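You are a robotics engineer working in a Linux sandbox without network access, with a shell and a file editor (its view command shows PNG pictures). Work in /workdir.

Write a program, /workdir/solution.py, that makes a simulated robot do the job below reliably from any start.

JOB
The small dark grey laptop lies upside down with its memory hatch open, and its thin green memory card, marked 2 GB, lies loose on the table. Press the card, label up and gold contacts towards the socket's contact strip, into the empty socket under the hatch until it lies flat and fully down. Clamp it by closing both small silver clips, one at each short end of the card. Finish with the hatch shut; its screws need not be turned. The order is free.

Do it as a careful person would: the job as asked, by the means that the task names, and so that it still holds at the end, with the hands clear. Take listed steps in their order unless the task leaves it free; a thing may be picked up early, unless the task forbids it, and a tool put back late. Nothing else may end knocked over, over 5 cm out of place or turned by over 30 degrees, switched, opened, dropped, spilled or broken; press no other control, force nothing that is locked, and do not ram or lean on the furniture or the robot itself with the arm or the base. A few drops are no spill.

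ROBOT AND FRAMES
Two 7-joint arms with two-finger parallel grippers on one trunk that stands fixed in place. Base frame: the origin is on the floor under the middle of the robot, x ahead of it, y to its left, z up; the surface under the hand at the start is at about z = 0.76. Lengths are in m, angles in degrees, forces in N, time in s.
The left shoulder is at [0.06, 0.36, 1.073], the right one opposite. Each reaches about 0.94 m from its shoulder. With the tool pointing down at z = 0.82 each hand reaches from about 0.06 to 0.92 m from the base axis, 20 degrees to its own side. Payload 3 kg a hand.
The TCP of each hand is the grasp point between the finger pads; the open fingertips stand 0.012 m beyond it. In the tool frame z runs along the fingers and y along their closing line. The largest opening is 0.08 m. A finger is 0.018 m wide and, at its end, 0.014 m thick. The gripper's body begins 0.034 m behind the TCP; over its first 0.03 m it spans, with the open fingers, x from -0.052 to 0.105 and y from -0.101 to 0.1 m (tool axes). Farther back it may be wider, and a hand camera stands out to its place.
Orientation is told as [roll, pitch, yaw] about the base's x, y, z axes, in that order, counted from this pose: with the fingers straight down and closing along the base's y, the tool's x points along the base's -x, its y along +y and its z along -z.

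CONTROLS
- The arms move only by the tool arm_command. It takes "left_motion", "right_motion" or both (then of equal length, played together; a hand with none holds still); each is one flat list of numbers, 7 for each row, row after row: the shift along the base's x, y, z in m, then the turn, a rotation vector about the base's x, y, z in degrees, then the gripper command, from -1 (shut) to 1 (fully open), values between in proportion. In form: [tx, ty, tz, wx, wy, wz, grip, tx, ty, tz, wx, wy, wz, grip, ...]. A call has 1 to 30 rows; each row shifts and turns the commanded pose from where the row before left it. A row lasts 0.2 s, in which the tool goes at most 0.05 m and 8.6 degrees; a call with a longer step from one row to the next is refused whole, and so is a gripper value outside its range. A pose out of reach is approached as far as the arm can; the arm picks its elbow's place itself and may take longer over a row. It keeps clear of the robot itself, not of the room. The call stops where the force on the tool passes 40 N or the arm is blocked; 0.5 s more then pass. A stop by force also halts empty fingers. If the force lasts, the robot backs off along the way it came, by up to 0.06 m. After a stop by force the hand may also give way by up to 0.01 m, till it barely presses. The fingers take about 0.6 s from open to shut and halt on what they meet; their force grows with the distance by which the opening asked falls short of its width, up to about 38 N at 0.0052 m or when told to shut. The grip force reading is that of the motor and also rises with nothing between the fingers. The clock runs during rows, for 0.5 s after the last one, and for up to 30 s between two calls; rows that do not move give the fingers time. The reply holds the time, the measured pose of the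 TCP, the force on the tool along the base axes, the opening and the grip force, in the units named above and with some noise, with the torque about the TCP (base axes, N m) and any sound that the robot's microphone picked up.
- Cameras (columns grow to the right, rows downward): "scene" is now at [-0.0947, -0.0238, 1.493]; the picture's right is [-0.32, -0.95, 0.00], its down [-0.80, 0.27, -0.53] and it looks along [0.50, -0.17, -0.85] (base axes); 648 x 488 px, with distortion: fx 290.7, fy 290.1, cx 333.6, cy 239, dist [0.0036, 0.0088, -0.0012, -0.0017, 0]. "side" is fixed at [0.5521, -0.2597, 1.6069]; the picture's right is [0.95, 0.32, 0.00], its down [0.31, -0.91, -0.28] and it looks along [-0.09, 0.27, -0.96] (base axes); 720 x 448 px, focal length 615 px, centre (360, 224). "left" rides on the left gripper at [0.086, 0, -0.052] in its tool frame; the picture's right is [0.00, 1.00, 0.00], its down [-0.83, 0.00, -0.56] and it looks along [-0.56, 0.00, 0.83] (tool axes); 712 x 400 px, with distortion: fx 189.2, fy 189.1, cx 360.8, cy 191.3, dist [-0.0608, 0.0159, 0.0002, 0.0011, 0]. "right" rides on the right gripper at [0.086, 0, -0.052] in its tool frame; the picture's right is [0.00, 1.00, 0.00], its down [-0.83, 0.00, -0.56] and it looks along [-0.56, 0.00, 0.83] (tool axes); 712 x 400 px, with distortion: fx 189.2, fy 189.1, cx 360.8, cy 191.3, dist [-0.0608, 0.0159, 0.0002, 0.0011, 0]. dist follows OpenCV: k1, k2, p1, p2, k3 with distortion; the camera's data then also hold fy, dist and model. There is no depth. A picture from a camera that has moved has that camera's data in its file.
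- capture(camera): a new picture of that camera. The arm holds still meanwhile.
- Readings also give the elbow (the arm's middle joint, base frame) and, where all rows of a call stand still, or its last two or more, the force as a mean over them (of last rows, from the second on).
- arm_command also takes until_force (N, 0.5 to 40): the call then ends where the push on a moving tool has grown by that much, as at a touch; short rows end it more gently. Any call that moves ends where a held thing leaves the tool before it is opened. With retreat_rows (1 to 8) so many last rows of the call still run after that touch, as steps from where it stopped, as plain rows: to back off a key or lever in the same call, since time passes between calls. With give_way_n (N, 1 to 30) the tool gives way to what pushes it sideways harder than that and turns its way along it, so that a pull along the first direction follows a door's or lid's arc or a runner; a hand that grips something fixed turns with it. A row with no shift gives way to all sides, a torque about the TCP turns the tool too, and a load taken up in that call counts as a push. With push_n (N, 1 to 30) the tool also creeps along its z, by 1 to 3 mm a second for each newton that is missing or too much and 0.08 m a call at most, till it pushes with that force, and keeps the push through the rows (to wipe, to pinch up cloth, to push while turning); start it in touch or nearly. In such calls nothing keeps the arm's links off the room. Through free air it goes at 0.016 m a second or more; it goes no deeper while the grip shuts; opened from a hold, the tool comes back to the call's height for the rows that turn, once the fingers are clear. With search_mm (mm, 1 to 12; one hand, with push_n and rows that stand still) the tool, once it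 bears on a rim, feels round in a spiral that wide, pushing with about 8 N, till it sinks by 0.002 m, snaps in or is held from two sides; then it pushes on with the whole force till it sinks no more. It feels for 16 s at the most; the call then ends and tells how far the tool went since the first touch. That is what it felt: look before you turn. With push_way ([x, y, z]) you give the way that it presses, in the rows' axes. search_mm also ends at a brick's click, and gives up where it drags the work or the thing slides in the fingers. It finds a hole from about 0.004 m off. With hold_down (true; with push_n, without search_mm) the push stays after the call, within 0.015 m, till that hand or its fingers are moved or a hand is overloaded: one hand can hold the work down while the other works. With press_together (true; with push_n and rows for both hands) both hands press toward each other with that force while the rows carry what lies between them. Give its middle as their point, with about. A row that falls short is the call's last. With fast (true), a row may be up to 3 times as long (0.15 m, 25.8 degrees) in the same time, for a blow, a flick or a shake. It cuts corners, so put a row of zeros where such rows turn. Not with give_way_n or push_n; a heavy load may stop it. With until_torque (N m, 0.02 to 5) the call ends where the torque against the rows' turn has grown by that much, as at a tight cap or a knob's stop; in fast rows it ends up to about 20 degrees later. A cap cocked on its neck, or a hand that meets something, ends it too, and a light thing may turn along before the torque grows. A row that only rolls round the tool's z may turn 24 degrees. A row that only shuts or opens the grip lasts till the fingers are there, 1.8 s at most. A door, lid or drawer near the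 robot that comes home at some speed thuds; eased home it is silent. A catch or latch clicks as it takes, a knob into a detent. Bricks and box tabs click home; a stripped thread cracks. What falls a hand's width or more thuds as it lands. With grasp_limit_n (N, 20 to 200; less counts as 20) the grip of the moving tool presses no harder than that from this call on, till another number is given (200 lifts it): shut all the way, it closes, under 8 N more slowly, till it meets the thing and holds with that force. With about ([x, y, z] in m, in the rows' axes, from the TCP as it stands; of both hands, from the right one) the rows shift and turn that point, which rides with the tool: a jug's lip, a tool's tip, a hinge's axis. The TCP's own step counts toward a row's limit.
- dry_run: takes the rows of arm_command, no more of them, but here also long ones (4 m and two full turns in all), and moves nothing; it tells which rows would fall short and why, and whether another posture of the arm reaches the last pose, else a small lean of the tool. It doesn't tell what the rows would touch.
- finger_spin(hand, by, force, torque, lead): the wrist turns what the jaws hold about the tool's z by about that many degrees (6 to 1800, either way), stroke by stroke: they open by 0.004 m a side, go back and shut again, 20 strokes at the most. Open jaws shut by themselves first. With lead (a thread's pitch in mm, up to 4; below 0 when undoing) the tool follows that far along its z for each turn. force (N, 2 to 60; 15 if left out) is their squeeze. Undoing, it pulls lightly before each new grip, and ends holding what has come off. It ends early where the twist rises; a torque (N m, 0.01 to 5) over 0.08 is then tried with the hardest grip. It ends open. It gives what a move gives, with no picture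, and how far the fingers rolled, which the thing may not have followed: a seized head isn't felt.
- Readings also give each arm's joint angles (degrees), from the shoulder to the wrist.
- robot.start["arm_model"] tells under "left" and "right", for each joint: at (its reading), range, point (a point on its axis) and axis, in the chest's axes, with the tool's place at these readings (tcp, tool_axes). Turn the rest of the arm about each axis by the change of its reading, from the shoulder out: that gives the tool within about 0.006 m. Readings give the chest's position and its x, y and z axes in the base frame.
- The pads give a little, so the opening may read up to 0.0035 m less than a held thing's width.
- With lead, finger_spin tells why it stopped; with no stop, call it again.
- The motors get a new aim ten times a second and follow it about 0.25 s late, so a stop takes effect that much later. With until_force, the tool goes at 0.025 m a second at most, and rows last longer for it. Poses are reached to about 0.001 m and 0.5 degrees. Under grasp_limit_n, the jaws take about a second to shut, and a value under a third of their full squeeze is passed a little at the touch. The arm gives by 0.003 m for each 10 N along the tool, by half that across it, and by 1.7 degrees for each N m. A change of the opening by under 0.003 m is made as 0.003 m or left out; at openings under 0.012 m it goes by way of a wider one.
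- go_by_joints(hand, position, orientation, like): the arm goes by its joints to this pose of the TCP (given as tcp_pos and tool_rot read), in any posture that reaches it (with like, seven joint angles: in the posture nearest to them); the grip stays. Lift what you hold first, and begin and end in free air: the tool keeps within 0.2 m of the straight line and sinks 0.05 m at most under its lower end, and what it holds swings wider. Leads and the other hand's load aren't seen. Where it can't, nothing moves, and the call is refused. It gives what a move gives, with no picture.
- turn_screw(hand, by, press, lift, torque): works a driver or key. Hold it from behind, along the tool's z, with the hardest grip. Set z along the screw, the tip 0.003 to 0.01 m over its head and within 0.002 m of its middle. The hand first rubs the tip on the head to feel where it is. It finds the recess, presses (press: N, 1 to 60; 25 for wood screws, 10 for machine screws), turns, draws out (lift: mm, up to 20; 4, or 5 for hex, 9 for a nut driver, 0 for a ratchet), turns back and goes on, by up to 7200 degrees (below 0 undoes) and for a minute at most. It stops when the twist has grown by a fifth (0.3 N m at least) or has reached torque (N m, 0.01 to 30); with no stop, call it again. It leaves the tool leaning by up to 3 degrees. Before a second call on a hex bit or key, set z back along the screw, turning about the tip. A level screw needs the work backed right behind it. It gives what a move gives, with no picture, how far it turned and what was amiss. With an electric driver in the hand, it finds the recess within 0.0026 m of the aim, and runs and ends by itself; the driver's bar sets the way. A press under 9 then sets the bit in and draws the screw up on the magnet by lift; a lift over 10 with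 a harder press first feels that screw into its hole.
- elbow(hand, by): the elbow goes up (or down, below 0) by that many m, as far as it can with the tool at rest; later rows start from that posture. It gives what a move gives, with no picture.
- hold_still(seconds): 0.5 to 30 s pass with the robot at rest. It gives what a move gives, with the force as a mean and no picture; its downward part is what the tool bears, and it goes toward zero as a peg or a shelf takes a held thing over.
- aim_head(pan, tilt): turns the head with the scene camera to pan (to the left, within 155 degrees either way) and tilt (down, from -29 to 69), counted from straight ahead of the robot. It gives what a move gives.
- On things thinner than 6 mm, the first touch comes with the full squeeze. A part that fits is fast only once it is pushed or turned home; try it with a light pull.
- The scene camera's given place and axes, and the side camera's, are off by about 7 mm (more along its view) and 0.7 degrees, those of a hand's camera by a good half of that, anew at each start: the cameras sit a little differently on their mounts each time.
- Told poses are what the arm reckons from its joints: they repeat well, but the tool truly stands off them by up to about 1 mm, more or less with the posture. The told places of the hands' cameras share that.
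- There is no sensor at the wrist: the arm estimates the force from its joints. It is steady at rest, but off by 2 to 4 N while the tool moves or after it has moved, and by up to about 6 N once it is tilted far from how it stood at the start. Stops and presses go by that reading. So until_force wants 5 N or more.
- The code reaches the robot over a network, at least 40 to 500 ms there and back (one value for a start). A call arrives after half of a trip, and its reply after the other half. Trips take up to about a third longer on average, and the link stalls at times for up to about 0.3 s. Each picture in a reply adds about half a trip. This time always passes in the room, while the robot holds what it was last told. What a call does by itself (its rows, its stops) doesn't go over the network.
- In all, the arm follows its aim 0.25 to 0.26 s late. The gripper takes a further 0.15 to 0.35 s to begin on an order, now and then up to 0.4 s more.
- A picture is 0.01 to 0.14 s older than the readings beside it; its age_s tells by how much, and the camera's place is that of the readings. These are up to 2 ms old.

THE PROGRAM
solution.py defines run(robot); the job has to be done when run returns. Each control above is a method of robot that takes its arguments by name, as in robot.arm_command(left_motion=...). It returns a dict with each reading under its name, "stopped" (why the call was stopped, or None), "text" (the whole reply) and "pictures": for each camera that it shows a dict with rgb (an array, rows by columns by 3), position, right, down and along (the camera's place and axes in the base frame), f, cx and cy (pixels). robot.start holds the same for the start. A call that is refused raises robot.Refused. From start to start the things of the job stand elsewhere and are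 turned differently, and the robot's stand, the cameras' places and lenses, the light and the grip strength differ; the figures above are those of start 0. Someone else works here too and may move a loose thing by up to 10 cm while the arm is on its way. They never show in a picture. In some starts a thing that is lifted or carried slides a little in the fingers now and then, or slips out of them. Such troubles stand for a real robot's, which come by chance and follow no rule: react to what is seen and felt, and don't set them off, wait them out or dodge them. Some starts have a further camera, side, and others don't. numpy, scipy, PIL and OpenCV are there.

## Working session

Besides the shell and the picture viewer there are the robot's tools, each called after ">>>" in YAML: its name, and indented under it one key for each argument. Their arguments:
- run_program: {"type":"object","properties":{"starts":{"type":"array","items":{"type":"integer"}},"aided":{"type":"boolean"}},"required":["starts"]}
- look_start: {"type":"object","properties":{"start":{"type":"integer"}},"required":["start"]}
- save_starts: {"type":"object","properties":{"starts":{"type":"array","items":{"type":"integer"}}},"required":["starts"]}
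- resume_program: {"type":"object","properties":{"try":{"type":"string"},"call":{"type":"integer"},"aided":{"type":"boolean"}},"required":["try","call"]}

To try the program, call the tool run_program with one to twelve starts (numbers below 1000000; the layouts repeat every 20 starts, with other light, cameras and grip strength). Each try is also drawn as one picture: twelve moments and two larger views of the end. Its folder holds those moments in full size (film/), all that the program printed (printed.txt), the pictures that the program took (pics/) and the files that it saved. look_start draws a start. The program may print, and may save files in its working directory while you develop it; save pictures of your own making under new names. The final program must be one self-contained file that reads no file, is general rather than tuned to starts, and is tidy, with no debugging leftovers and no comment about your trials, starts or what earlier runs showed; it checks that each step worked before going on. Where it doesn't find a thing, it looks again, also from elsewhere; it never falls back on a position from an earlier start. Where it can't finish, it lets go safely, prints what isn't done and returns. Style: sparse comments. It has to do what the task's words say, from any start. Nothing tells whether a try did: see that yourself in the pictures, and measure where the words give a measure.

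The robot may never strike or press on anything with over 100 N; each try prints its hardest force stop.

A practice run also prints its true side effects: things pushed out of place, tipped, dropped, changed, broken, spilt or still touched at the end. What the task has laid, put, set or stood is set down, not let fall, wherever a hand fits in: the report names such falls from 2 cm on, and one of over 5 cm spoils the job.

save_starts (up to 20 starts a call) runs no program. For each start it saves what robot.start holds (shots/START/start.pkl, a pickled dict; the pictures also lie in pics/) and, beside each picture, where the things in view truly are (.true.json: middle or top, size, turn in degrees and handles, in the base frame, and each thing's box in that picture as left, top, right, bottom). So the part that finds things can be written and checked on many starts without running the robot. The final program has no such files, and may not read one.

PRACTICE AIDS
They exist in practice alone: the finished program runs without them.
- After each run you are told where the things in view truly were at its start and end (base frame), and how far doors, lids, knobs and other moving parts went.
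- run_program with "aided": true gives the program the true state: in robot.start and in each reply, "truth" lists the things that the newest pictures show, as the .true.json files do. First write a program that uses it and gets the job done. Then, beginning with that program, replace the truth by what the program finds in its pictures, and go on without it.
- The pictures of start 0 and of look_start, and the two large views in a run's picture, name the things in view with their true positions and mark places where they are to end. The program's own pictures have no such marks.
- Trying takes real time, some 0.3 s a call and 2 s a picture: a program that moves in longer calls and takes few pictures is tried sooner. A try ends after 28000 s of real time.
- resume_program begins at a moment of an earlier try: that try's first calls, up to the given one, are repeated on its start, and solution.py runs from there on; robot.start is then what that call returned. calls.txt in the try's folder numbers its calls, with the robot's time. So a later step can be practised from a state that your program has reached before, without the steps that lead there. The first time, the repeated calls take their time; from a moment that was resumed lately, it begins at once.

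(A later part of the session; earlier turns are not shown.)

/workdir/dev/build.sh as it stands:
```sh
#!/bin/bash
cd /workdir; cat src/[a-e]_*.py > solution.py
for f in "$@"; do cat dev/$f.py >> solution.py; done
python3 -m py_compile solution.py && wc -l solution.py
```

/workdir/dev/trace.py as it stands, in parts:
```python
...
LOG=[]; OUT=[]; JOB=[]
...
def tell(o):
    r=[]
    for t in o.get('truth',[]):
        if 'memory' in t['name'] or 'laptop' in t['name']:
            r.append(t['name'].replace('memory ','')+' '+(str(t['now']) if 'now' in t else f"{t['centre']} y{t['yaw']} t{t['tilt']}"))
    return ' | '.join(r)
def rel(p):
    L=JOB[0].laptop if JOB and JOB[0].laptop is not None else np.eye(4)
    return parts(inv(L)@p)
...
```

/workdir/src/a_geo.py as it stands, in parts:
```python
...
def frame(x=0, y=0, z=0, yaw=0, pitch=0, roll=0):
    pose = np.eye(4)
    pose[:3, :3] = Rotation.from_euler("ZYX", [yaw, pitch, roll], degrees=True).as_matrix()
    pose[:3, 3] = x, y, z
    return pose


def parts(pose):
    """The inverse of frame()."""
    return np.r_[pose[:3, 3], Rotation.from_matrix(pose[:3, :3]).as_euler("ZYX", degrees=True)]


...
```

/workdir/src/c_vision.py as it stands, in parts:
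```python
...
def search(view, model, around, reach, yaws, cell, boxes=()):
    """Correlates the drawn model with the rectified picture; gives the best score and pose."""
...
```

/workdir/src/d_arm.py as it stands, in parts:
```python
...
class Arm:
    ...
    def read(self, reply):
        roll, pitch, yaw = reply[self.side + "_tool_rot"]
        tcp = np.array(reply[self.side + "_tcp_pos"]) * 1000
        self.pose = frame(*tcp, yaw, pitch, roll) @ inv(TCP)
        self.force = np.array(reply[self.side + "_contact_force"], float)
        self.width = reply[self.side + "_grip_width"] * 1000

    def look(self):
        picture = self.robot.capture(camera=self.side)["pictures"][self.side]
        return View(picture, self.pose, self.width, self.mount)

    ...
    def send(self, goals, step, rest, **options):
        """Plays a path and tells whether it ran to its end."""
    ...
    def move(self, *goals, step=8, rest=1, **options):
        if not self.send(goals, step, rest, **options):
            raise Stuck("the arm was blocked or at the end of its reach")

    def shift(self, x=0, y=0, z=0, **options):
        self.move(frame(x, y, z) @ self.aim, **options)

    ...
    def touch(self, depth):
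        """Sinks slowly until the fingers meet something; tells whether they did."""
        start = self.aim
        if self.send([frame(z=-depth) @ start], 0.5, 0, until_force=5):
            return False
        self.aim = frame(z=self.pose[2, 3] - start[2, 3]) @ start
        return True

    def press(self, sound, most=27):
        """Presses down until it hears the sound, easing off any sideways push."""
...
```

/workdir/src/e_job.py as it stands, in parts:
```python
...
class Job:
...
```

```bash
cd /workdir && cat > dev/sum.py <<'EOF'
import sys,glob,re,numpy as np
num=lambda s:[float(x) for x in re.findall(r'-?\d+\.?\d*(?:e-?\d+)?',s)]
for d in sorted(glob.glob('/workdir/runs/%s_start*'%sys.argv[1])):
    try: T=open(d+'/verbose.txt').read().split('\n')
    except OSError: print(d,'no log'); continue
    cal=[l for l in T if l.strip().startswith('calibrate ')]
    no=[l for l in T if 'reaches NO' in l]
    held=[num(l) for l in T if l.strip().startswith('in_hand')]
    ins=[num(l) for l in T if l.strip().startswith('inspect ')]
    sh=lambda k:[float(re.search(r'share (\S+)',l).group(1)) for l in T if 'fit '+k in l]
    F=max(np.linalg.norm(num(l.split(' F ')[1].split(']')[0])) for l in T if ' F [' in l)
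    hatch=[num(l.split('[')[1])[2] for l in T if 'shut_hatch [' in l and 'touch' in l]
    ev=''.join('S' if 'snap' in l else 'c' if 'click' in l else 'T' if 'thud' in l else '?' for l in T if 'heard' in l)
    pr=open(d+'/printed.txt').read().strip()
    print(d.split('/')[-1],'/'.join(c.split()[1][0]+c.split()[2][0] for c in cal),'NO%d'%len(no) if no else '','picks',sum('look' in l and ' pick ' in l for l in T),'held',[tuple(round(h[i],1) for i in (0,2,4)) if h else None for h in (held[0],held[-1])] if held else '','insp',len(ins),np.round(ins[0],1) if ins else '','minsh %.2f %.2f'%(min(sh('laptop')),min(sh('card')[:-1] or [0])),'F%.0f'%F,ev,hatch,pr)
EOF
python3 dev/sum.py 026 | sed 's/  */ /g'
```

```text
026_start101 Tl picks 1 held [(7.6, -1.0, 0.0), (8.1, -1.5, 0.7)] insp 4 [-0.6 0.4 -0.4 0.6 -1.1 0.7] minsh 0.84 0.92 F11 Scc [29.52] 
026_start103 Tr NO4 picks 1 held [(8.7, 0.1, -0.0), (8.8, 0.3, -1.3)] insp 4 [-0.3 -0.2 -0.2 -0.1 -1.3 -0.1] minsh 0.78 0.85 F8 Scc [29.04] 
026_start107 Tl picks 1 held [(7.9, -0.4, -0.0), (8.5, -0.4, -1.3)] insp 4 [-0.6 -0.2 -0.2 -0. -1.2 0.5] minsh 0.80 0.92 F9 Scc [29.54] 
026_start110 Tl picks 1 held [(8.3, -0.3, -0.0), (7.8, -0.1, -0.4)] insp 4 [-0.7 -0.4 0.6 -0.4 0.5 -0.3] minsh 0.77 0.93 F10 Scc [30.11] 
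026_start112 Tr picks 1 held [(7.6, -0.6, 0.0), (8.3, -0.7, 0.5)] insp 4 [-0.5 -0. -0.1 -0.9 -1.2 0.1] minsh 0.83 0.79 F4 Scc [30.52] 
026_start115 Tl picks 1 held [(7.7, -0.7, -0.0), (8.7, -0.7, -0.3)] insp 4 [ 0.2 -0.3 -0.7 0.5 -1.4 0.4] minsh 0.84 0.85 F12 Scc [29.94] 
026_start116 Tl picks 1 held [(8.4, -0.2, -0.0), (8.0, -0.1, -0.3)] insp 3 [-0.3 0.6 -0.4 -1.1 -1.4 -0.9] minsh 0.79 0.90 F7 S?Sc [] Not done: closing the clips, shutting the hatch - the arm was blocked or at the end of its reach
026_start117 Tr picks 1 held [(8.8, -0.1, 0.0), (8.2, 0.1, 0.9)] insp 4 [ 0. -0.3 -0.3 -1.1 -1.4 -0.3] minsh 0.66 0.93 F8 Scc [29.06] 
026_start118 Tl picks 1 held [(8.2, -0.1, -0.0), (7.6, 0.1, -1.5)] insp 4 [-1.2 0.5 0.8 -0.6 -0.9 -1.4] minsh 0.75 0.86 F10 Scc [29.66] 
026_start119 Tl picks 1 held [(8.6, -0.2, 0.0), (7.7, -0.4, 0.7)] insp 4 [-0.9 -0. -0.1 -1.7 -1.4 0.6] minsh 0.75 0.89 F9 Scc [29.43] 
```

```bash
cd /workdir && sed 's/  */ /g' runs/026_start116/verbose.txt | cut -c1-260 | sed -n '/in_hand/,$p' | tail -52 | grep -v -e search -e 'fit '; echo; grep -e NO -e 'calibrate T' runs/026_start103/verbose.txt | sed 's/  */ /g'; echo; grep -e close_clips runs/026_start112/verbose.txt | sed 's/  */ /g' | cut -c1-150
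```

```text
 in_hand [ 8.21 -0.03 0.06 0.08 -0.65 0.03]
 t90.0 lay_in [-5.92 -0.44 42.76 0.01 25.6 -0.1 ] F [ 2. -1.2 1.5] w66.8 
 look 14 lay_in [-5.92 -0.44 42.76 0.01 25.6 -0.1 ] w66.8 
 in_hand [ 7.98 -0.04 -0.06 0.1 -0.3 0.06]
 t91.8 lay_in [-6.55 -0.51 42.82 0.18 25.2 0. ] F [ 1.4 -0.5 1.4] w66.8 
 t93.4 lay_in [-2.07 1.16 37.74 1.28 25.2 3.1 ] F [-0.7 -0.6 3.2] w66.8 
 t95.8 lay_in [-1.85 0.96 33.13 1.28 25.1 3.1 ] F [ 0.8 -1.4 2.5] w66.8 
 t97.9 lay_in [-1.83 -1.74 33.03 1.48 25.1 3.2 ] F [1.3 2.3 1.8] w66.8 
 t99.9 lay_in [-1.73 -2.17 30.52 0.18 25.1 0.1 ] F [-0.2 0.5 1.2] w66.8 
 t102.5 lay_in [ 1.97 -1.14 30.82 0.08 25.1 0.1 ] F [-1.1 -0.1 1.3] w66.8 
 t104.7 lay_in [ 1.87 -1.24 30.72 0.08 25.1 0.1 ] F [-1.2 0. 1.3] w71.8 
 t106.6 lay_in [ 5.67 -1.33 44.42 0.18 25.1 0.1 ] F [ 0.5 -0.5 1.3] w71.8 
 t108.3 inspect [ 4.17 -0.52 48.1 0.18 19.9 0.2 ] F [ 1.2 -0.5 0.7] w79.8 
 look 15 inspect [ 4.17 -0.52 48.1 0.18 19.9 0.2 ] w79.8 
 inspect [-0.3 0.55 -0.4 -1.06 -1.38 -0.93]
 t114.0 press_home [ 3.97 1.49 48. 0.22 19.9 0.2 ] F [ 1.1 -0.5 0.5] w0.0 
 t115.8 press_home [-1.24 -0.04 34.61 0.22 20. 0.2 ] F [0.6 0.3 3.3] w0.0 
 t120.7 press_home [-0.5 -0.14 26.29 0.22 19.8 0.2 ] F [1.9 0.8 6.4] w0.0 heard: snap
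 t122.3 press_home [-1.12 0.06 36.4 0.12 19.9 0.2 ] F [-0.3 -0.6 1.1] w0.0 heard: pop
 t124.1 inspect [ 3.78 -0.51 47.2 0.12 19.9 0.2 ] F [ 0.7 -0.6 1. ] w79.8 
 look 16 inspect [ 3.78 -0.51 47.2 0.12 19.9 0.2 ] w79.8 
 inspect [-0.35 0.2 0.15 -0.47 -1.12 -0.12]
 t126.4 inspect [ 3.99 -0.69 47.2 0.25 19.9 0.2 ] F [ 0.8 -0.6 1.1] w79.8 
 look 17 inspect [ 3.99 -0.69 47.2 0.25 19.9 0.2 ] w79.8 
 inspect [-0.32 0.27 0.06 -0.42 -1.38 -0.1 ]
 clip_shut False
 clip_shut False
 t130.4 close_clips [ 3.86 -0.62 47.1 0.15 19.9 0.2 ] F [ 0.2 -1.2 1.1] w40.3 
 t132.9 close_clips [ -6.03 -24.5 32.08 0.05 14.8 0.2 ] F [-0.4 0.6 2.8] w40.3 
 t136.6 close_clips [ -6.33 -24.6 27.68 0.05 14.8 0.2 ] F [ 0. -0.4 2.5] w40.3 stopped in row 14 (left hand): touch
 t140.4 close_clips [ -6.23 -11.6 27.78 0.05 14.8 0.2 ] F [ 0.2 -1.2 2.6] w40.3 heard: snap
 t141.8 close_clips [ -5.93 -11.82 27.38 -0.05 14.8 0.1 ] F [-1.9 0.2 5.9] w40.3 heard: click
 t143.0 close_clips [ -6.13 -11.7 28.58 0.05 14.8 0.2 ] F [-0.3 -0.7 1. ] w40.3 
 t144.7 close_clips [ -6.23 -11.9 38.88 0.05 14.8 0.2 ] F [ 1.5 -0.7 0.7] w40.3 
 t147.7 close_clips [-6.6 23.29 33.18 0.05 14.8 0.2 ] F [ 0.4 -1. 2.6] w40.3 
 t151.3 close_clips [-6.8 23.21 27.28 0.05 14.8 0.3 ] F [ 0. -0.4 5.4] w40.3 
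 t153.6 close_clips [-5.96 18.18 26.98 0.15 14.8 0.6 ] F [ 1.2 -0.5 3. ] w40.3 stops so far: 1, the hardest at 40 N | stopped in row 8 (left hand): the force on the tool passed its limit at 40 N (the readings are from after the stop); the commanded pose is now
 t156.7 run [ -6.15 18.46 124.08 0.15 14.7 0.5 ] F [ 0.8 -1.5 -0.8] w40.3 stops so far: 1, the hardest at 40 N
 t158.7 run [ -5.44 18.06 249.68 0.15 14.7 0.5 ] F [-0.3 -0.3 0.4] w40.3 stops so far: 1, the hardest at 40 N

 reaches NO [ 40. 0. 125. 0. 30. 0.]
 reaches NO [ 40. 0. 125. 0. 30. 0.]
 reaches NO [ 55. 75. 125. 65. 15. 0.]
 reaches NO [ 55. 75. 125. 65. 15. 0.]
 calibrate True right mount [-0.04 0.24 6.03 0.04 -0.18 0.27] L [620.14 0.35 760.96 0.04 0. 0. ]

 t143.6 close_clips [ 4.17 -0.4 47.65 -0.27 20.1 -0.1 ] F [-1.5 -1.2 -1.1] w40.0 
 t146.5 close_clips [ -5.66 -24.87 32.83 -0.37 15.1 0. ] F [-0.7 -0.1 1.9] w40.0 
 t149.9 close_clips [ -5.56 -24.67 28.93 -0.37 15.1 0. ] F [-0.9 -0.2 0.9] w40.0 stopped in row 12 (right hand): touch
 t153.9 close_clips [ -5.55 -11.47 29.03 -0.37 15.1 0. ] F [-0.3 -0.9 -0.2] w40.0 heard: click
 t155.3 close_clips [ -5.75 -11.57 29.83 -0.37 15.1 0. ] F [-0.6 -0.5 -0.4] w40.0 
 t157.4 close_clips [ -5.75 -11.27 39.53 -0.37 15.1 0. ] F [-0.3 -1. -0.3] w40.0 
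 t160.6 close_clips [-6.11 24.23 32.73 -0.37 15.1 0. ] F [ 1.2 -1. 0.6] w40.0 
 t164.1 close_clips [-5.91 24.26 29.03 -0.37 15.1 0.1 ] F [ 0.7 -1.2 0.9] w40.0 stopped in row 13 (right hand): touch
 t168.2 close_clips [-5.72 10.93 28.73 -0.37 15.1 0. ] F [0.6 0.7 0.6] w40.0 heard: click
 t169.6 close_clips [-5.82 11.03 29.93 -0.37 15.1 0. ] F [0.6 0. 0. ] w40.0 
 t171.6 close_clips [-5.82 11.13 39.83 -0.37 15.1 0. ] F [-0.6 -0.8 -1.9] w40.0 
```

```bash
cd /workdir && grep 'calibrate T' runs/026_start116/verbose.txt; grep -n 'pick \[' runs/026_start116/verbose.txt | sed 's/  */ /g' | cut -c1-110 | tail -5; tail -24 runs/026_start116/calls.txt | cut -c1-150; python3 - <<'EOF'
import pickle,numpy as np
exec(open('/workdir/src/a_geo.py').read())
log=pickle.load(open('/workdir/runs/026_start116/log.pkl','rb'))
print([parts(o['laptop']).round(2) for n,o in log[-3:]], parts(log[-1][1]['mount']).round(2))
EOF
```

```text
   calibrate True left mount [-2.91  1.64  2.1   0.01 -0.08  0.12] L [569.81  99.91 761.02  -0.13   0.     0.  ]
46: t71.9 pick [-168.64 49.87 -0.42 -0.17 0.1 0.2 ] F [0.6 0.1 3. ] w80.1 stopped in row 12 (left hand): touch
47: t73.1 pick [-168.64 49.87 -0.42 -0.07 0.1 0.2 ] F [0.6 0.1 2.7] w80.1 
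48: t75.1 pick [-168.64 49.77 -0.42 -0.17 0.1 0.2 ] F [ 0.6 -0.1 2.5] w72.0 
49: t77.9 pick [-168.64 49.87 -0.42 -0.17 0.1 0.2 ] F [ 0.6 -0.2 2.5] w66.8 
50: look 11 pick [-168.64 49.87 -0.42 -0.17 0.1 0.2 ] w66.8 
63 106.6 s arm_command
64 108.3 s arm_command
65 108.6 s capture
66 114.0 s arm_command
67 115.8 s arm_command
68 120.7 s arm_command
69 122.3 s arm_command
70 124.1 s arm_command
71 124.4 s capture
72 126.4 s arm_command
73 126.7 s capture
74 130.4 s arm_command
75 132.9 s arm_command
76 136.6 s arm_command
77 140.4 s arm_command
78 141.8 s arm_command
79 143.0 s arm_command
80 144.7 s arm_command
81 147.7 s arm_command
82 151.3 s arm_command
83 153.6 s arm_command
84 153.9 s dry_run
85 156.7 s arm_command
86 158.7 s arm_command
[array([ 5.6965e+02,  9.9690e+01,  7.6102e+02, -2.8000e-01,  0.0000e+00,
       -0.0000e+00]), array([ 5.6984e+02,  9.7690e+01,  7.6102e+02, -3.2000e-01,  0.0000e+00,
       -0.0000e+00]), array([ 5.6963e+02,  9.7880e+01,  7.6102e+02, -4.5000e-01,  0.0000e+00,
       -0.0000e+00])] [-2.91  1.64  2.1   0.01 -0.08  0.12]
```

```bash
cd /workdir && cat > dev/x1.py <<'EOF'


def run(robot):
    job=Job(robot); arm=job.arm=job.left; job.laptop=frame(569.84,97.69,761.02,-0.32); arm.mount=frame(-2.91,1.64,2.1,0.01,-0.08,0.12)
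    arm.opening=0
    try:
        for i in range(10):
            arm.shift(z=-1,step=0.5)
            if i>5: arm.look()
        for i in range(6):
            arm.shift(z=1,step=0.5); arm.look()
    finally:
        pickle.dump(LOG,open('log.pkl','wb')); print('\n'.join(' '.join(s.split())[:200] for s in OUT))
EOF
dev/build.sh trace x1
```

```text
666 solution.py
```

>>> resume_program:
  try: "026_start116"
  call: 67
  aided: true

```text
start 116: the program ran to its end; ended at 143 s after 26 calls; force stops 0; side effects: none; picture: runs/027_start116/film.png
truly, at the start (base frame, m): small laptop middle [0.57, 0.1, 0.773], turned 90.0 degrees; memory hatch middle [0.525, 0.1, 0.825], turned to 118.2 degrees (shut 0.0, open 120.0); kitchen scale middle [0.47, 0.38, 0.769], turned -90.0 degrees; kitchen scale tare button middle [0.384, 0.325, 0.779], slid to -0.0 (shut 0.0, open 0.002); drinking glass middle [0.68, 0.56, 0.815], turned 90.0 degrees; pliers middle [0.797, -0.017, 0.768], turned 100.0 degrees; memory module middle [0.41, 0.15, 0.762], turned 90.0 degrees; water beaker middle [0.81, 0.57, 0.825], turned 90.0 degrees; microfibre cloth middle [0.899, 0.301, 0.763], its own corners [[1.076, 0.144, 0.763], [1.055, 0.467, 0.764], [0.732, 0.452, 0.763], [0.753, 0.13, 0.765]], 100% lying open
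truly, at the end (base frame, m): small laptop middle [0.57, 0.098, 0.773], turned 90.0 degrees; left memory clip middle [0.572, 0.059, 0.782], turned to 65.0 degrees (shut 0.0, open 65.0); right memory clip middle [0.572, 0.138, 0.782], turned to 65.0 degrees (shut 0.0, open 65.0); memory hatch middle [0.524, 0.098, 0.825], turned to 118.8 degrees (shut 0.0, open 120.0); memory module middle [0.58, 0.098, 0.782], turned 89.0 degrees; left hatch screw middle [0.508, 0.058, 0.849], turned to 0.0 degrees (shut 0.0, open 1440.0); right hatch screw middle [0.508, 0.138, 0.849], turned to 0.0 degrees (shut 0.0, open 1440.0); pliers middle [0.797, -0.017, 0.768], turned 100.0 degrees; kitchen scale tare button middle [0.384, 0.325, 0.779], slid to -0.0 (shut 0.0, open 0.002); kitchen scale middle [0.47, 0.38, 0.769], turned -90.0 degrees; microfibre cloth middle [0.899, 0.301, 0.763], its own corners [[1.076, 0.144, 0.763], [1.055, 0.467, 0.764], [0.732, 0.452, 0.763], [0.753, 0.13, 0.765]], 100% lying open
truly, parts that move: memory hatch turns from 0 (shut) to 120 (open) degrees: 118.2 at the start, 118.2 to 118.8 on the way, 118.8 at the end; kitchen scale tare button slides from 0 (shut) to 2 (open) mm: -0 at the start, -0 to -0 on the way, -0 at the end; left memory clip turns from 0 (shut) to 65 (open) degrees: 65 at the start, 65 to 65 on the way, 65 at the end; right memory clip turns from 0 (shut) to 65 (open) degrees: 65 at the start, 65 to 65 on the way, 65 at the end; left hatch screw turns from 0 (shut) to 1440 (open) degrees: 0 at the start, 0 to 0 on the way, 0 at the end; right hatch screw turns from 0 (shut) to 1440 (open) degrees: 0 at the start, 0 to 0 on the way, 0 at the end
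run [-1.22 -0.14 28. 0.12 19.9 0.2 ] F [ 0.4 -0.7 3.8] w0.0
look 0 run [-1.22 -0.14 28. 0.12 19.9 0.2 ] w0.0 small laptop [0.57, 0.098, 0.773] y90.0 t0 | left clip 65.0 | right clip 65.0 | hatch 118.6 | module [0.58, 0.099, 0.782] y89.0 t0
t127.7 run [-0.52 -0.46 26.5 0.12 19.9 0.1 ] F [ 0.9 -2.2 4.1] w0.0 heard: snap
look 1 run [-0.52 -0.46 26.5 0.12 19.9 0.1 ] w0.0 small laptop [0.57, 0.098, 0.773] y90.0 t0 | left clip 65.0 | right clip 65.0 | hatch 118.6 | module [0.58, 0.098, 0.782] y89.0 t0
t129.6 run [-0.62 -0.34 26.4 0.12 19.9 0.2 ] F [ 0.1 -1.7 5.9] w0.0
look 2 run [-0.62 -0.34 26.4 0.12 19.9 0.2 ] w0.0 small laptop [0.57, 0.098, 0.773] y90.0 t0 | left clip 65.0 | right clip 65.0 | hatch 118.7 | module [0.58, 0.098, 0.782] y89.0 t0
t131.4 run [-0.62 -0.34 26.4 0.12 19.9 0.2 ] F [-1. -1.2 8.3] w0.0
look 3 run [-0.62 -0.34 26.4 0.12 19.9 0.2 ] w0.0 small laptop [0.57, 0.098, 0.773] y90.0 t0 | left clip 65.0 | right clip 65.0 | hatch 118.7 | module [0.58, 0.098, 0.782] y89.0 t0
t133.2 run [-0.62 -0.34 26.4 0.12 19.9 0.2 ] F [ 0.1 -1.6 6.2] w0.0
look 4 run [-0.62 -0.34 26.4 0.12 19.9 0.2 ] w0.0 small laptop [0.57, 0.098, 0.773] y90.0 t0 | left clip 65.0 | right clip 65.0 | hatch 118.7 | module [0.58, 0.098, 0.782] y89.0 t0
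t135.0 run [-0.62 -0.34 26.5 0.12 19.9 0.2 ] F [ 0.6 -1.6 3.4] w0.0
look 5 run [-0.62 -0.34 26.5 0.12 19.9 0.2 ] w0.0 small laptop [0.57, 0.098, 0.773] y90.0 t0 | left clip 65.0 | right clip 65.0 | hatch 118.8 | module [0.58, 0.098, 0.782] y89.0 t0
t136.8 run [-0.82 0.06 27.5 0.12 19.9 0.2 ] F [ 0.2 -0.8 2.4] w0.0 heard: pop
look 6 run [-0.82 0.06 27.5 0.12 19.9 0.2 ] w0.0 small laptop [0.57, 0.098, 0.773] y90.0 t0 | left clip 65.0 | right clip 65.0 | hatch 118.8 | module [0.58, 0.098, 0.782] y89.0 t0
t138.6 run [-0.62 -0.14 28.7 0.12 19.9 0.2 ] F [ 0. -0.6 2. ] w0.0
look 7 run [-0.62 -0.14 28.7 0.12 19.9 0.2 ] w0.0 small laptop [0.57, 0.098, 0.773] y90.0 t0 | left clip 65.0 | right clip 65.0 | hatch 118.8 | module [0.58, 0.098, 0.782] y89.0 t0
t140.3 run [-0.62 -0.14 29.3 0.12 19.9 0.2 ] F [ 0.3 -0.7 0.9] w0.0
look 8 run [-0.62 -0.14 29.3 0.12 19.9 0.2 ] w0.0 small laptop [0.57, 0.098, 0.773] y90.0 t0 | left clip 65.0 | right clip 65.0 | hatch 118.8 | module [0.58, 0.098, 0.782] y89.0 t0
t142.1 run [-0.82 -0.14 30.5 0.12 19.9 0.2 ] F [ 1.2 -0.8 0.4] w0.0
look 9 run [-0.82 -0.14 30.5 0.12 19.9 0.2 ] w0.0 small laptop [0.57, 0.098, 0.773] y90.0 t0 | left clip 65.0 | right clip 65.0 | hatch 118.8 | module [0.58, 0.098, 0.782] y89.0 t0
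```

```bash
cd /workdir && cat > dev/x1.py <<'EOF'


def run(robot):
    job=Job(robot); arm=job.arm=job.left; L=job.laptop=frame(569.84,97.69,760,-0.32); arm.mount=frame(-2.91,1.64,2.1,0.01,-0.08,0.12)
    arm.opening=0
    def card():
        o=robot.capture(camera='left'); return tell(o).split('|')[-1]
    for x,y,force,drag in ((0,0,0,0),(0,0,0,0),(0,0,20,0),(4,0,0,0),(-5,0,0,0),(0,0,0,1.5),(0,0,0,0),(0,0,20,0),(0,0,0,-1),(0,0,0,0),(0,12,0,0),(0,-12,0,0)):
        arm.move(L@frame(x,y,32,pitch=20),step=3); arm.heard=''
        t=arm.touch(10); a=arm.heard; p=rel(arm.pose)[:3]; arm.heard=''
        if drag: arm.shift(x=drag,z=-0.8,step=0.5)
        if force: arm.press('never',force+5)
        b=arm.heard; arm.heard=''
        arm.shift(z=4,step=0.5)
        print(x,y,force,drag,t,p,'touch:',a,'| then:',b,'| lift:',arm.heard,card())
EOF
dev/build.sh trace x1
```

```text
668 solution.py
```

>>> resume_program:
  try: "026_start116"
  call: 67
  aided: true

```text
start 116: the program ran to its end; ended at 232 s after 63 calls; force stops 0; side effects: none; picture: runs/028_start116/film.png
truly, at the start (base frame, m): small laptop middle [0.57, 0.1, 0.773], turned 90.0 degrees; memory hatch middle [0.525, 0.1, 0.825], turned to 118.2 degrees (shut 0.0, open 120.0); kitchen scale middle [0.47, 0.38, 0.769], turned -90.0 degrees; kitchen scale tare button middle [0.384, 0.325, 0.779], slid to -0.0 (shut 0.0, open 0.002); drinking glass middle [0.68, 0.56, 0.815], turned 90.0 degrees; pliers middle [0.797, -0.017, 0.768], turned 100.0 degrees; memory module middle [0.41, 0.15, 0.762], turned 90.0 degrees; water beaker middle [0.81, 0.57, 0.825], turned 90.0 degrees; microfibre cloth middle [0.899, 0.301, 0.763], its own corners [[1.076, 0.144, 0.763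], [1.055, 0.467, 0.764], [0.732, 0.452, 0.763], [0.753, 0.13, 0.765]], 100% lying open
truly, at the end (base frame, m): small laptop middle [0.57, 0.098, 0.773], turned 90.0 degrees; left memory clip middle [0.572, 0.059, 0.782], turned to 65.0 degrees (shut 0.0, open 65.0); right memory clip middle [0.572, 0.138, 0.782], turned to 65.0 degrees (shut 0.0, open 65.0); memory hatch middle [0.524, 0.098, 0.825], turned to 119.5 degrees (shut 0.0, open 120.0); memory module middle [0.58, 0.098, 0.782], turned 89.0 degrees; left hatch screw middle [0.507, 0.058, 0.849], turned to 0.0 degrees (shut 0.0, open 1440.0); right hatch screw middle [0.508, 0.138, 0.849], turned to 0.0 degrees (shut 0.0, open 1440.0); pliers middle [0.797, -0.017, 0.768], turned 100.0 degrees; kitchen scale tare button middle [0.384, 0.325, 0.779], slid to -0.0 (shut 0.0, open 0.002); kitchen scale middle [0.47, 0.38, 0.769], turned -90.0 degrees; microfibre cloth middle [0.899, 0.301, 0.763], its own corners [[1.076, 0.144, 0.763], [1.055, 0.467, 0.764], [0.732, 0.452, 0.763], [0.753, 0.13, 0.765]], 100% lying open; spray bottle middle [0.98, -0.1, 0.895], turned 120.0 degrees
truly, parts that move: memory hatch turns from 0 (shut) to 120 (open) degrees: 118.2 at the start, 118.2 to 119.5 on the way, 119.5 at the end; kitchen scale tare button slides from 0 (shut) to 2 (open) mm: -0 at the start, -0 to -0 on the way, -0 at the end; left memory clip turns from 0 (shut) to 65 (open) degrees: 65 at the start, 65 to 65 on the way, 65 at the end; right memory clip turns from 0 (shut) to 65 (open) degrees: 65 at the start, 65 to 65 on the way, 65 at the end; left hatch screw turns from 0 (shut) to 1440 (open) degrees: 0 at the start, 0 to 0 on the way, 0 at the end; right hatch screw turns from 0 (shut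) to 1440 (open) degrees: 0 at the start, 0 to 0 on the way, 0 at the end
0 0 0 0 True [ 0.38 -0.68 27.42] touch:  | then:  | lift:   module [0.58, 0.098, 0.782] y89.0 t0
0 0 0 0 True [ 0.08 -0.28 27.52] touch: heard: snap | then:  | lift:   module [0.58, 0.098, 0.782] y89.0 t0
0 0 20 0 True [ 0.18 -0.68 27.52] touch:  | then:  | lift:   module [0.58, 0.098, 0.782] y89.0 t0
4 0 0 0 True [ 4.08 -0.26 27.52] touch:  | then:  | lift:   module [0.58, 0.098, 0.782] y89.0 t0
-5 0 0 0 True [-4.72 -0.61 27.32] touch:  | then:  | lift:   module [0.58, 0.098, 0.782] y89.0 t0
0 0 0 1.5 True [ 0.48 -0.28 27.52] touch:  | then:  | lift:   module [0.58, 0.098, 0.782] y89.0 t0
0 0 0 0 True [ 0.08 -0.28 27.52] touch:  | then:  | lift:   module [0.58, 0.098, 0.782] y89.0 t0
0 0 20 0 True [ 0.28 -0.68 27.62] touch:  | then:  | lift:   module [0.58, 0.098, 0.782] y89.0 t0
0 0 0 -1 True [ 0.28 -0.58 27.52] touch:  | then:  | lift:   module [0.58, 0.098, 0.782] y89.0 t0
0 0 0 0 True [ 0.18 -0.58 27.42] touch:  | then:  | lift:   module [0.58, 0.098, 0.782] y89.0 t0
0 12 0 0 True [ 0.51 11.42 27.62] touch:  | then:  | lift:   module [0.58, 0.098, 0.782] y89.0 t0
0 -12 0 0 True [  0.85 -12.88  27.72] touch:  | then:  | lift:   module [0.58, 0.098, 0.782] y89.0 t0
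```

```bash
cd /workdir && cat > dev/x1.py <<'EOF'


def run(robot):
    job=Job(robot); arm=job.arm=job.left; L=job.laptop=frame(569.63,97.88,760,-0.45); arm.mount=frame(-2.91,1.64,2.1,0.01,-0.08,0.12)
    arm.opening=40
    try:
        for i in range(13):
            arm.send([frame(y=-1)@arm.aim],1,0)
            v=arm.look()
    finally:
        pickle.dump(LOG,open('log.pkl','wb')); print('\n'.join(' '.join(s.split())[:170] if 'look' not in s else '      '+' '.join(s.split('small laptop')[-1].split()) for s in OUT))
EOF
dev/build.sh trace x1
```

```text
664 solution.py
```

>>> resume_program:
  try: "026_start116"
  call: 82
  aided: true

```text
start 116: the program ran to its end; ended at 170 s after 26 calls; force stops 0; side effects: memory clip b is still touched; picture: runs/029_start116/film.png
truly, at the start (base frame, m): small laptop middle [0.57, 0.1, 0.773], turned 90.0 degrees; memory hatch middle [0.525, 0.1, 0.825], turned to 118.2 degrees (shut 0.0, open 120.0); kitchen scale middle [0.47, 0.38, 0.769], turned -90.0 degrees; kitchen scale tare button middle [0.384, 0.325, 0.779], slid to -0.0 (shut 0.0, open 0.002); drinking glass middle [0.68, 0.56, 0.815], turned 90.0 degrees; pliers middle [0.797, -0.017, 0.768], turned 100.0 degrees; memory module middle [0.41, 0.15, 0.762], turned 90.0 degrees; water beaker middle [0.81, 0.57, 0.825], turned 90.0 degrees; microfibre cloth middle [0.899, 0.301, 0.763], its own corners [[1.076, 0.144, 0.763], [1.055, 0.467, 0.764], [0.732, 0.452, 0.763], [0.753, 0.13, 0.765]], 100% lying open
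truly, at the end (base frame, m): small laptop middle [0.57, 0.098, 0.773], turned 90.0 degrees; left memory clip middle [0.572, 0.063, 0.784], turned to 0.0 degrees (shut 0.0, open 65.0); memory hatch middle [0.524, 0.098, 0.825], turned to 119.2 degrees (shut 0.0, open 120.0); memory module middle [0.58, 0.098, 0.782], turned 89.0 degrees; right hatch screw middle [0.508, 0.138, 0.849], turned to 0.0 degrees (shut 0.0, open 1440.0); left hatch screw middle [0.508, 0.058, 0.849], turned to 0.0 degrees (shut 0.0, open 1440.0); pliers middle [0.797, -0.017, 0.768], turned 100.0 degrees; kitchen scale tare button middle [0.384, 0.325, 0.779], slid to -0.0 (shut 0.0, open 0.002); kitchen scale middle [0.47, 0.38, 0.769], turned -90.0 degrees; microfibre cloth middle [0.899, 0.301, 0.763], its own corners [[1.076, 0.144, 0.763], [1.055, 0.467, 0.764], [0.732, 0.452, 0.763], [0.753, 0.13, 0.765]], 100% lying open
truly, parts that move: memory hatch turns from 0 (shut) to 120 (open) degrees: 118.2 at the start, 118.2 to 119.2 on the way, 119.2 at the end; kitchen scale tare button slides from 0 (shut) to 2 (open) mm: -0 at the start, -0 to -0 on the way, -0 at the end; left memory clip turns from 0 (shut) to 65 (open) degrees: 65 at the start, -0 to 65 on the way, 0 at the end; right memory clip turns from 0 (shut) to 65 (open) degrees: 65 at the start, -0 to 65 on the way, -0 at the end; left hatch screw turns from 0 (shut) to 1440 (open) degrees: 0 at the start, 0 to 0 on the way, 0 at the end; right hatch screw turns from 0 (shut) to 1440 (open) degrees: 0 at the start, 0 to 0 on the way, 0 at the end
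t152.3 run [-6.68 23.29 28.2 0.15 14.8 0.5 ] F [-0.9 1.7 6.4] w40.8
      [0.57, 0.098, 0.773] y90.0 t0 | left clip 0.0 | right clip 65.0 | hatch 118.8 | module [0.58, 0.098, 0.782] y89.0 t0
t153.7 run [-6.49 22.29 28.3 0.25 14.9 0.5 ] F [-1.8 2.3 4.8] w40.8
      [0.57, 0.098, 0.773] y90.0 t0 | left clip 0.0 | right clip 65.0 | hatch 118.8 | module [0.58, 0.098, 0.782] y89.0 t0
t155.2 run [-6.26 21.09 28.2 0.25 14.8 0.5 ] F [-1.3 2. 3.4] w40.8
      [0.57, 0.098, 0.773] y90.0 t0 | left clip 0.0 | right clip 65.0 | hatch 118.9 | module [0.58, 0.098, 0.782] y89.0 t0
t156.6 run [-6.34 20.89 28.19 0.15 14.7 0.5 ] F [0.7 2.3 3.3] w40.8
      [0.57, 0.098, 0.773] y90.0 t0 | left clip 0.0 | right clip 65.0 | hatch 118.9 | module [0.58, 0.098, 0.782] y89.0 t0
t158.0 run [-5.94 18.58 28.1 0.05 14.8 0.4 ] F [-0.2 1. 2.8] w40.6
      [0.57, 0.098, 0.773] y90.0 t0 | left clip 0.0 | right clip 45.1 | hatch 119.0 | module [0.58, 0.098, 0.782] y89.0 t0
t159.4 run [-6.11 17.68 28.29 0.05 14.7 0.4 ] F [1. 1.3 3.6] w40.6
      [0.57, 0.098, 0.773] y90.0 t0 | left clip 0.0 | right clip 38.6 | hatch 119.0 | module [0.58, 0.098, 0.782] y89.0 t0
t160.8 run [-6.03 16.57 28.7 0.15 14.8 0.4 ] F [-0.6 0.9 4.8] w40.6
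      [0.57, 0.098, 0.773] y90.0 t0 | left clip 0.0 | right clip 27.3 | hatch 119.0 | module [0.58, 0.098, 0.782] y89.0 t0
t162.2 run [-5.89 15.16 28.49 0.05 14.7 0.3 ] F [0.7 0.1 5.5] w40.3
      [0.57, 0.098, 0.773] y90.0 t0 | left clip 0.0 | right clip 13.2 | hatch 119.1 | module [0.58, 0.098, 0.782] y89.0 t0
t163.6 run [-6.09 15.16 28.49 0.05 14.7 0.3 ] F [1.7 0.7 3.5] w40.6
      [0.57, 0.098, 0.773] y90.0 t0 | left clip 0.0 | right clip 13.0 | hatch 119.1 | module [0.58, 0.098, 0.782] y89.0 t0
t164.9 run [-6.3 13.67 28. 0.15 14.8 0.4 ] F [-0.2 0.6 3.8] w40.6
      [0.57, 0.098, 0.773] y90.0 t0 | left clip 0.0 | right clip 1.7 | hatch 119.1 | module [0.58, 0.098, 0.782] y89.0 t0
t166.3 run [-6.3 12.87 28. 0.15 14.8 0.4 ] F [-1.2 1.4 5.8] w40.8 heard: click
      [0.57, 0.098, 0.773] y90.0 t0 | left clip 0.0 | right clip -0.0 | hatch 119.2 | module [0.58, 0.098, 0.782] y89.0 t0
t167.7 run [-6.09 12.07 27.8 0.15 14.8 0.4 ] F [-1.4 1.9 5.8] w40.8
      [0.57, 0.098, 0.773] y90.0 t0 | left clip 0.0 | hatch 119.2 | module [0.58, 0.098, 0.782] y89.0 t0
t169.1 run [-6.08 10.67 28. 0.15 14.8 0.4 ] F [-0.8 2.4 6.6] w40.8
      [0.57, 0.098, 0.773] y90.0 t0 | left clip 0.0 | hatch 119.2 | module [0.58, 0.098, 0.782] y89.0 t0
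```

```bash
cd /workdir && python3 dev/sum.py 025 | sed 's/  */ /g'; grep in_hand runs/025_start0/verbose.txt; grep -h 'calibrate T' runs/02[56]*/verbose.txt | sed 's/  */ /g' | cut -d'L' -f2; for d in runs/02[56]_*; do python3 - $d <<'EOF'
import sys,re
T=open(sys.argv[1]+'/verbose.txt').read().split('\n')
num=lambda s:[float(x) for x in re.findall(r'-?\d+\.?\d*(?:e-?\d+)?',s)]
z=num([l for l in T if 'calibrate True' in l][0].split(' L ')[1])[2]-760
f=lambda k:[round(num(l.split('[')[1])[2]+z,1) for l in T if k+' [' in l and 'touch' in l]
print(sys.argv[1][-8:],'Lz %.1f'%z,'table',f('pick'),'card',f('press_home'),'top',f('close_clips'),'hatch',f('shut_hatch'))
EOF
done
```

```text
025_start0 Tr picks 1 held [(8.4, -0.4, 0.0), (8.2, -0.2, -1.6)] insp 4 [-1.2 0.1 -0.1 -0.9 -1.2 -0.1] minsh 0.79 0.87 F7 Scc [29.68] 
025_start9 Tl picks 1 held [(8.6, -0.2, -0.0), (8.8, -0.1, -1.1)] insp 4 [-0.9 -0.2 0.1 0.6 -0.9 0.8] minsh 0.75 0.90 F13 Scc [29.43] 
   in_hand [ 8.45 -0.1  -0.36 -0.07  0.    0.  ]
   in_hand [ 7.69 -0.09 -0.4  -0.09  1.09  0.  ]
   in_hand [ 8.15 -0.39 -0.46 -0.12 -0.9   0.07]
   in_hand [ 8.23 -0.32 -0.21 -0.1  -1.62  0.13]
 [570.05 -50.44 760.22 -0.16 0. 0. ]
 [569.81 49.9 760.17 0.01 0. 0. ]
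 [470.19 49.83 760.38 -0.12 0. 0. ]
 [620.14 0.35 760.96 0.04 0. 0. ]
 [470.18 49.72 760.26 -0.03 0. 0. ]
 [569.45 49.16 759.99 -0.13 0. 0. ]
 [ 471.11 -100.08 760.08 0.13 0. 0. ]
 [469.71 49.76 760.16 0.01 0. 0. ]
 [569.81 99.91 761.02 -0.13 0. 0. ]
 [520.83 -0.69 761.04 -0.06 0. 0. ]
 [469.45 49.35 760.24 -0.24 0. 0. ]
 [619.87 99.11 760.27 0.04 0. 0. ]
5_start0 Lz 0.2 table [0.2] card [27.5] top [28.6] hatch [29.9]
5_start9 Lz 0.2 table [0.2] card [27.4] top [28.5, 28.2] hatch [29.6]
start101 Lz 0.4 table [0.3] card [27.6] top [28.7, 28.6] hatch [29.9]
start103 Lz 1.0 table [0.4] card [27.9] top [28.7] hatch [30.0]
start107 Lz 0.3 table [0.3] card [27.6] top [28.4, 28.5] hatch [29.8]
start110 Lz -0.0 table [0.4] card [27.8] top [28.8, 28.7] hatch [30.1]
start112 Lz 0.1 table [0.9] card [28.2] top [29.0, 29.1] hatch [30.6]
start115 Lz 0.2 table [0.7] card [27.9] top [28.9, 28.8] hatch [30.1]
start116 Lz 1.0 table [0.6] card [] top [28.7] hatch []
start117 Lz 1.0 table [0.5] card [27.6] top [28.8] hatch [30.1]
start118 Lz 0.2 table [0.5] card [27.9] top [28.6, 28.4] hatch [29.9]
start119 Lz 0.3 table [0.5] card [27.7] top [28.6, 28.5] hatch [29.7]
```

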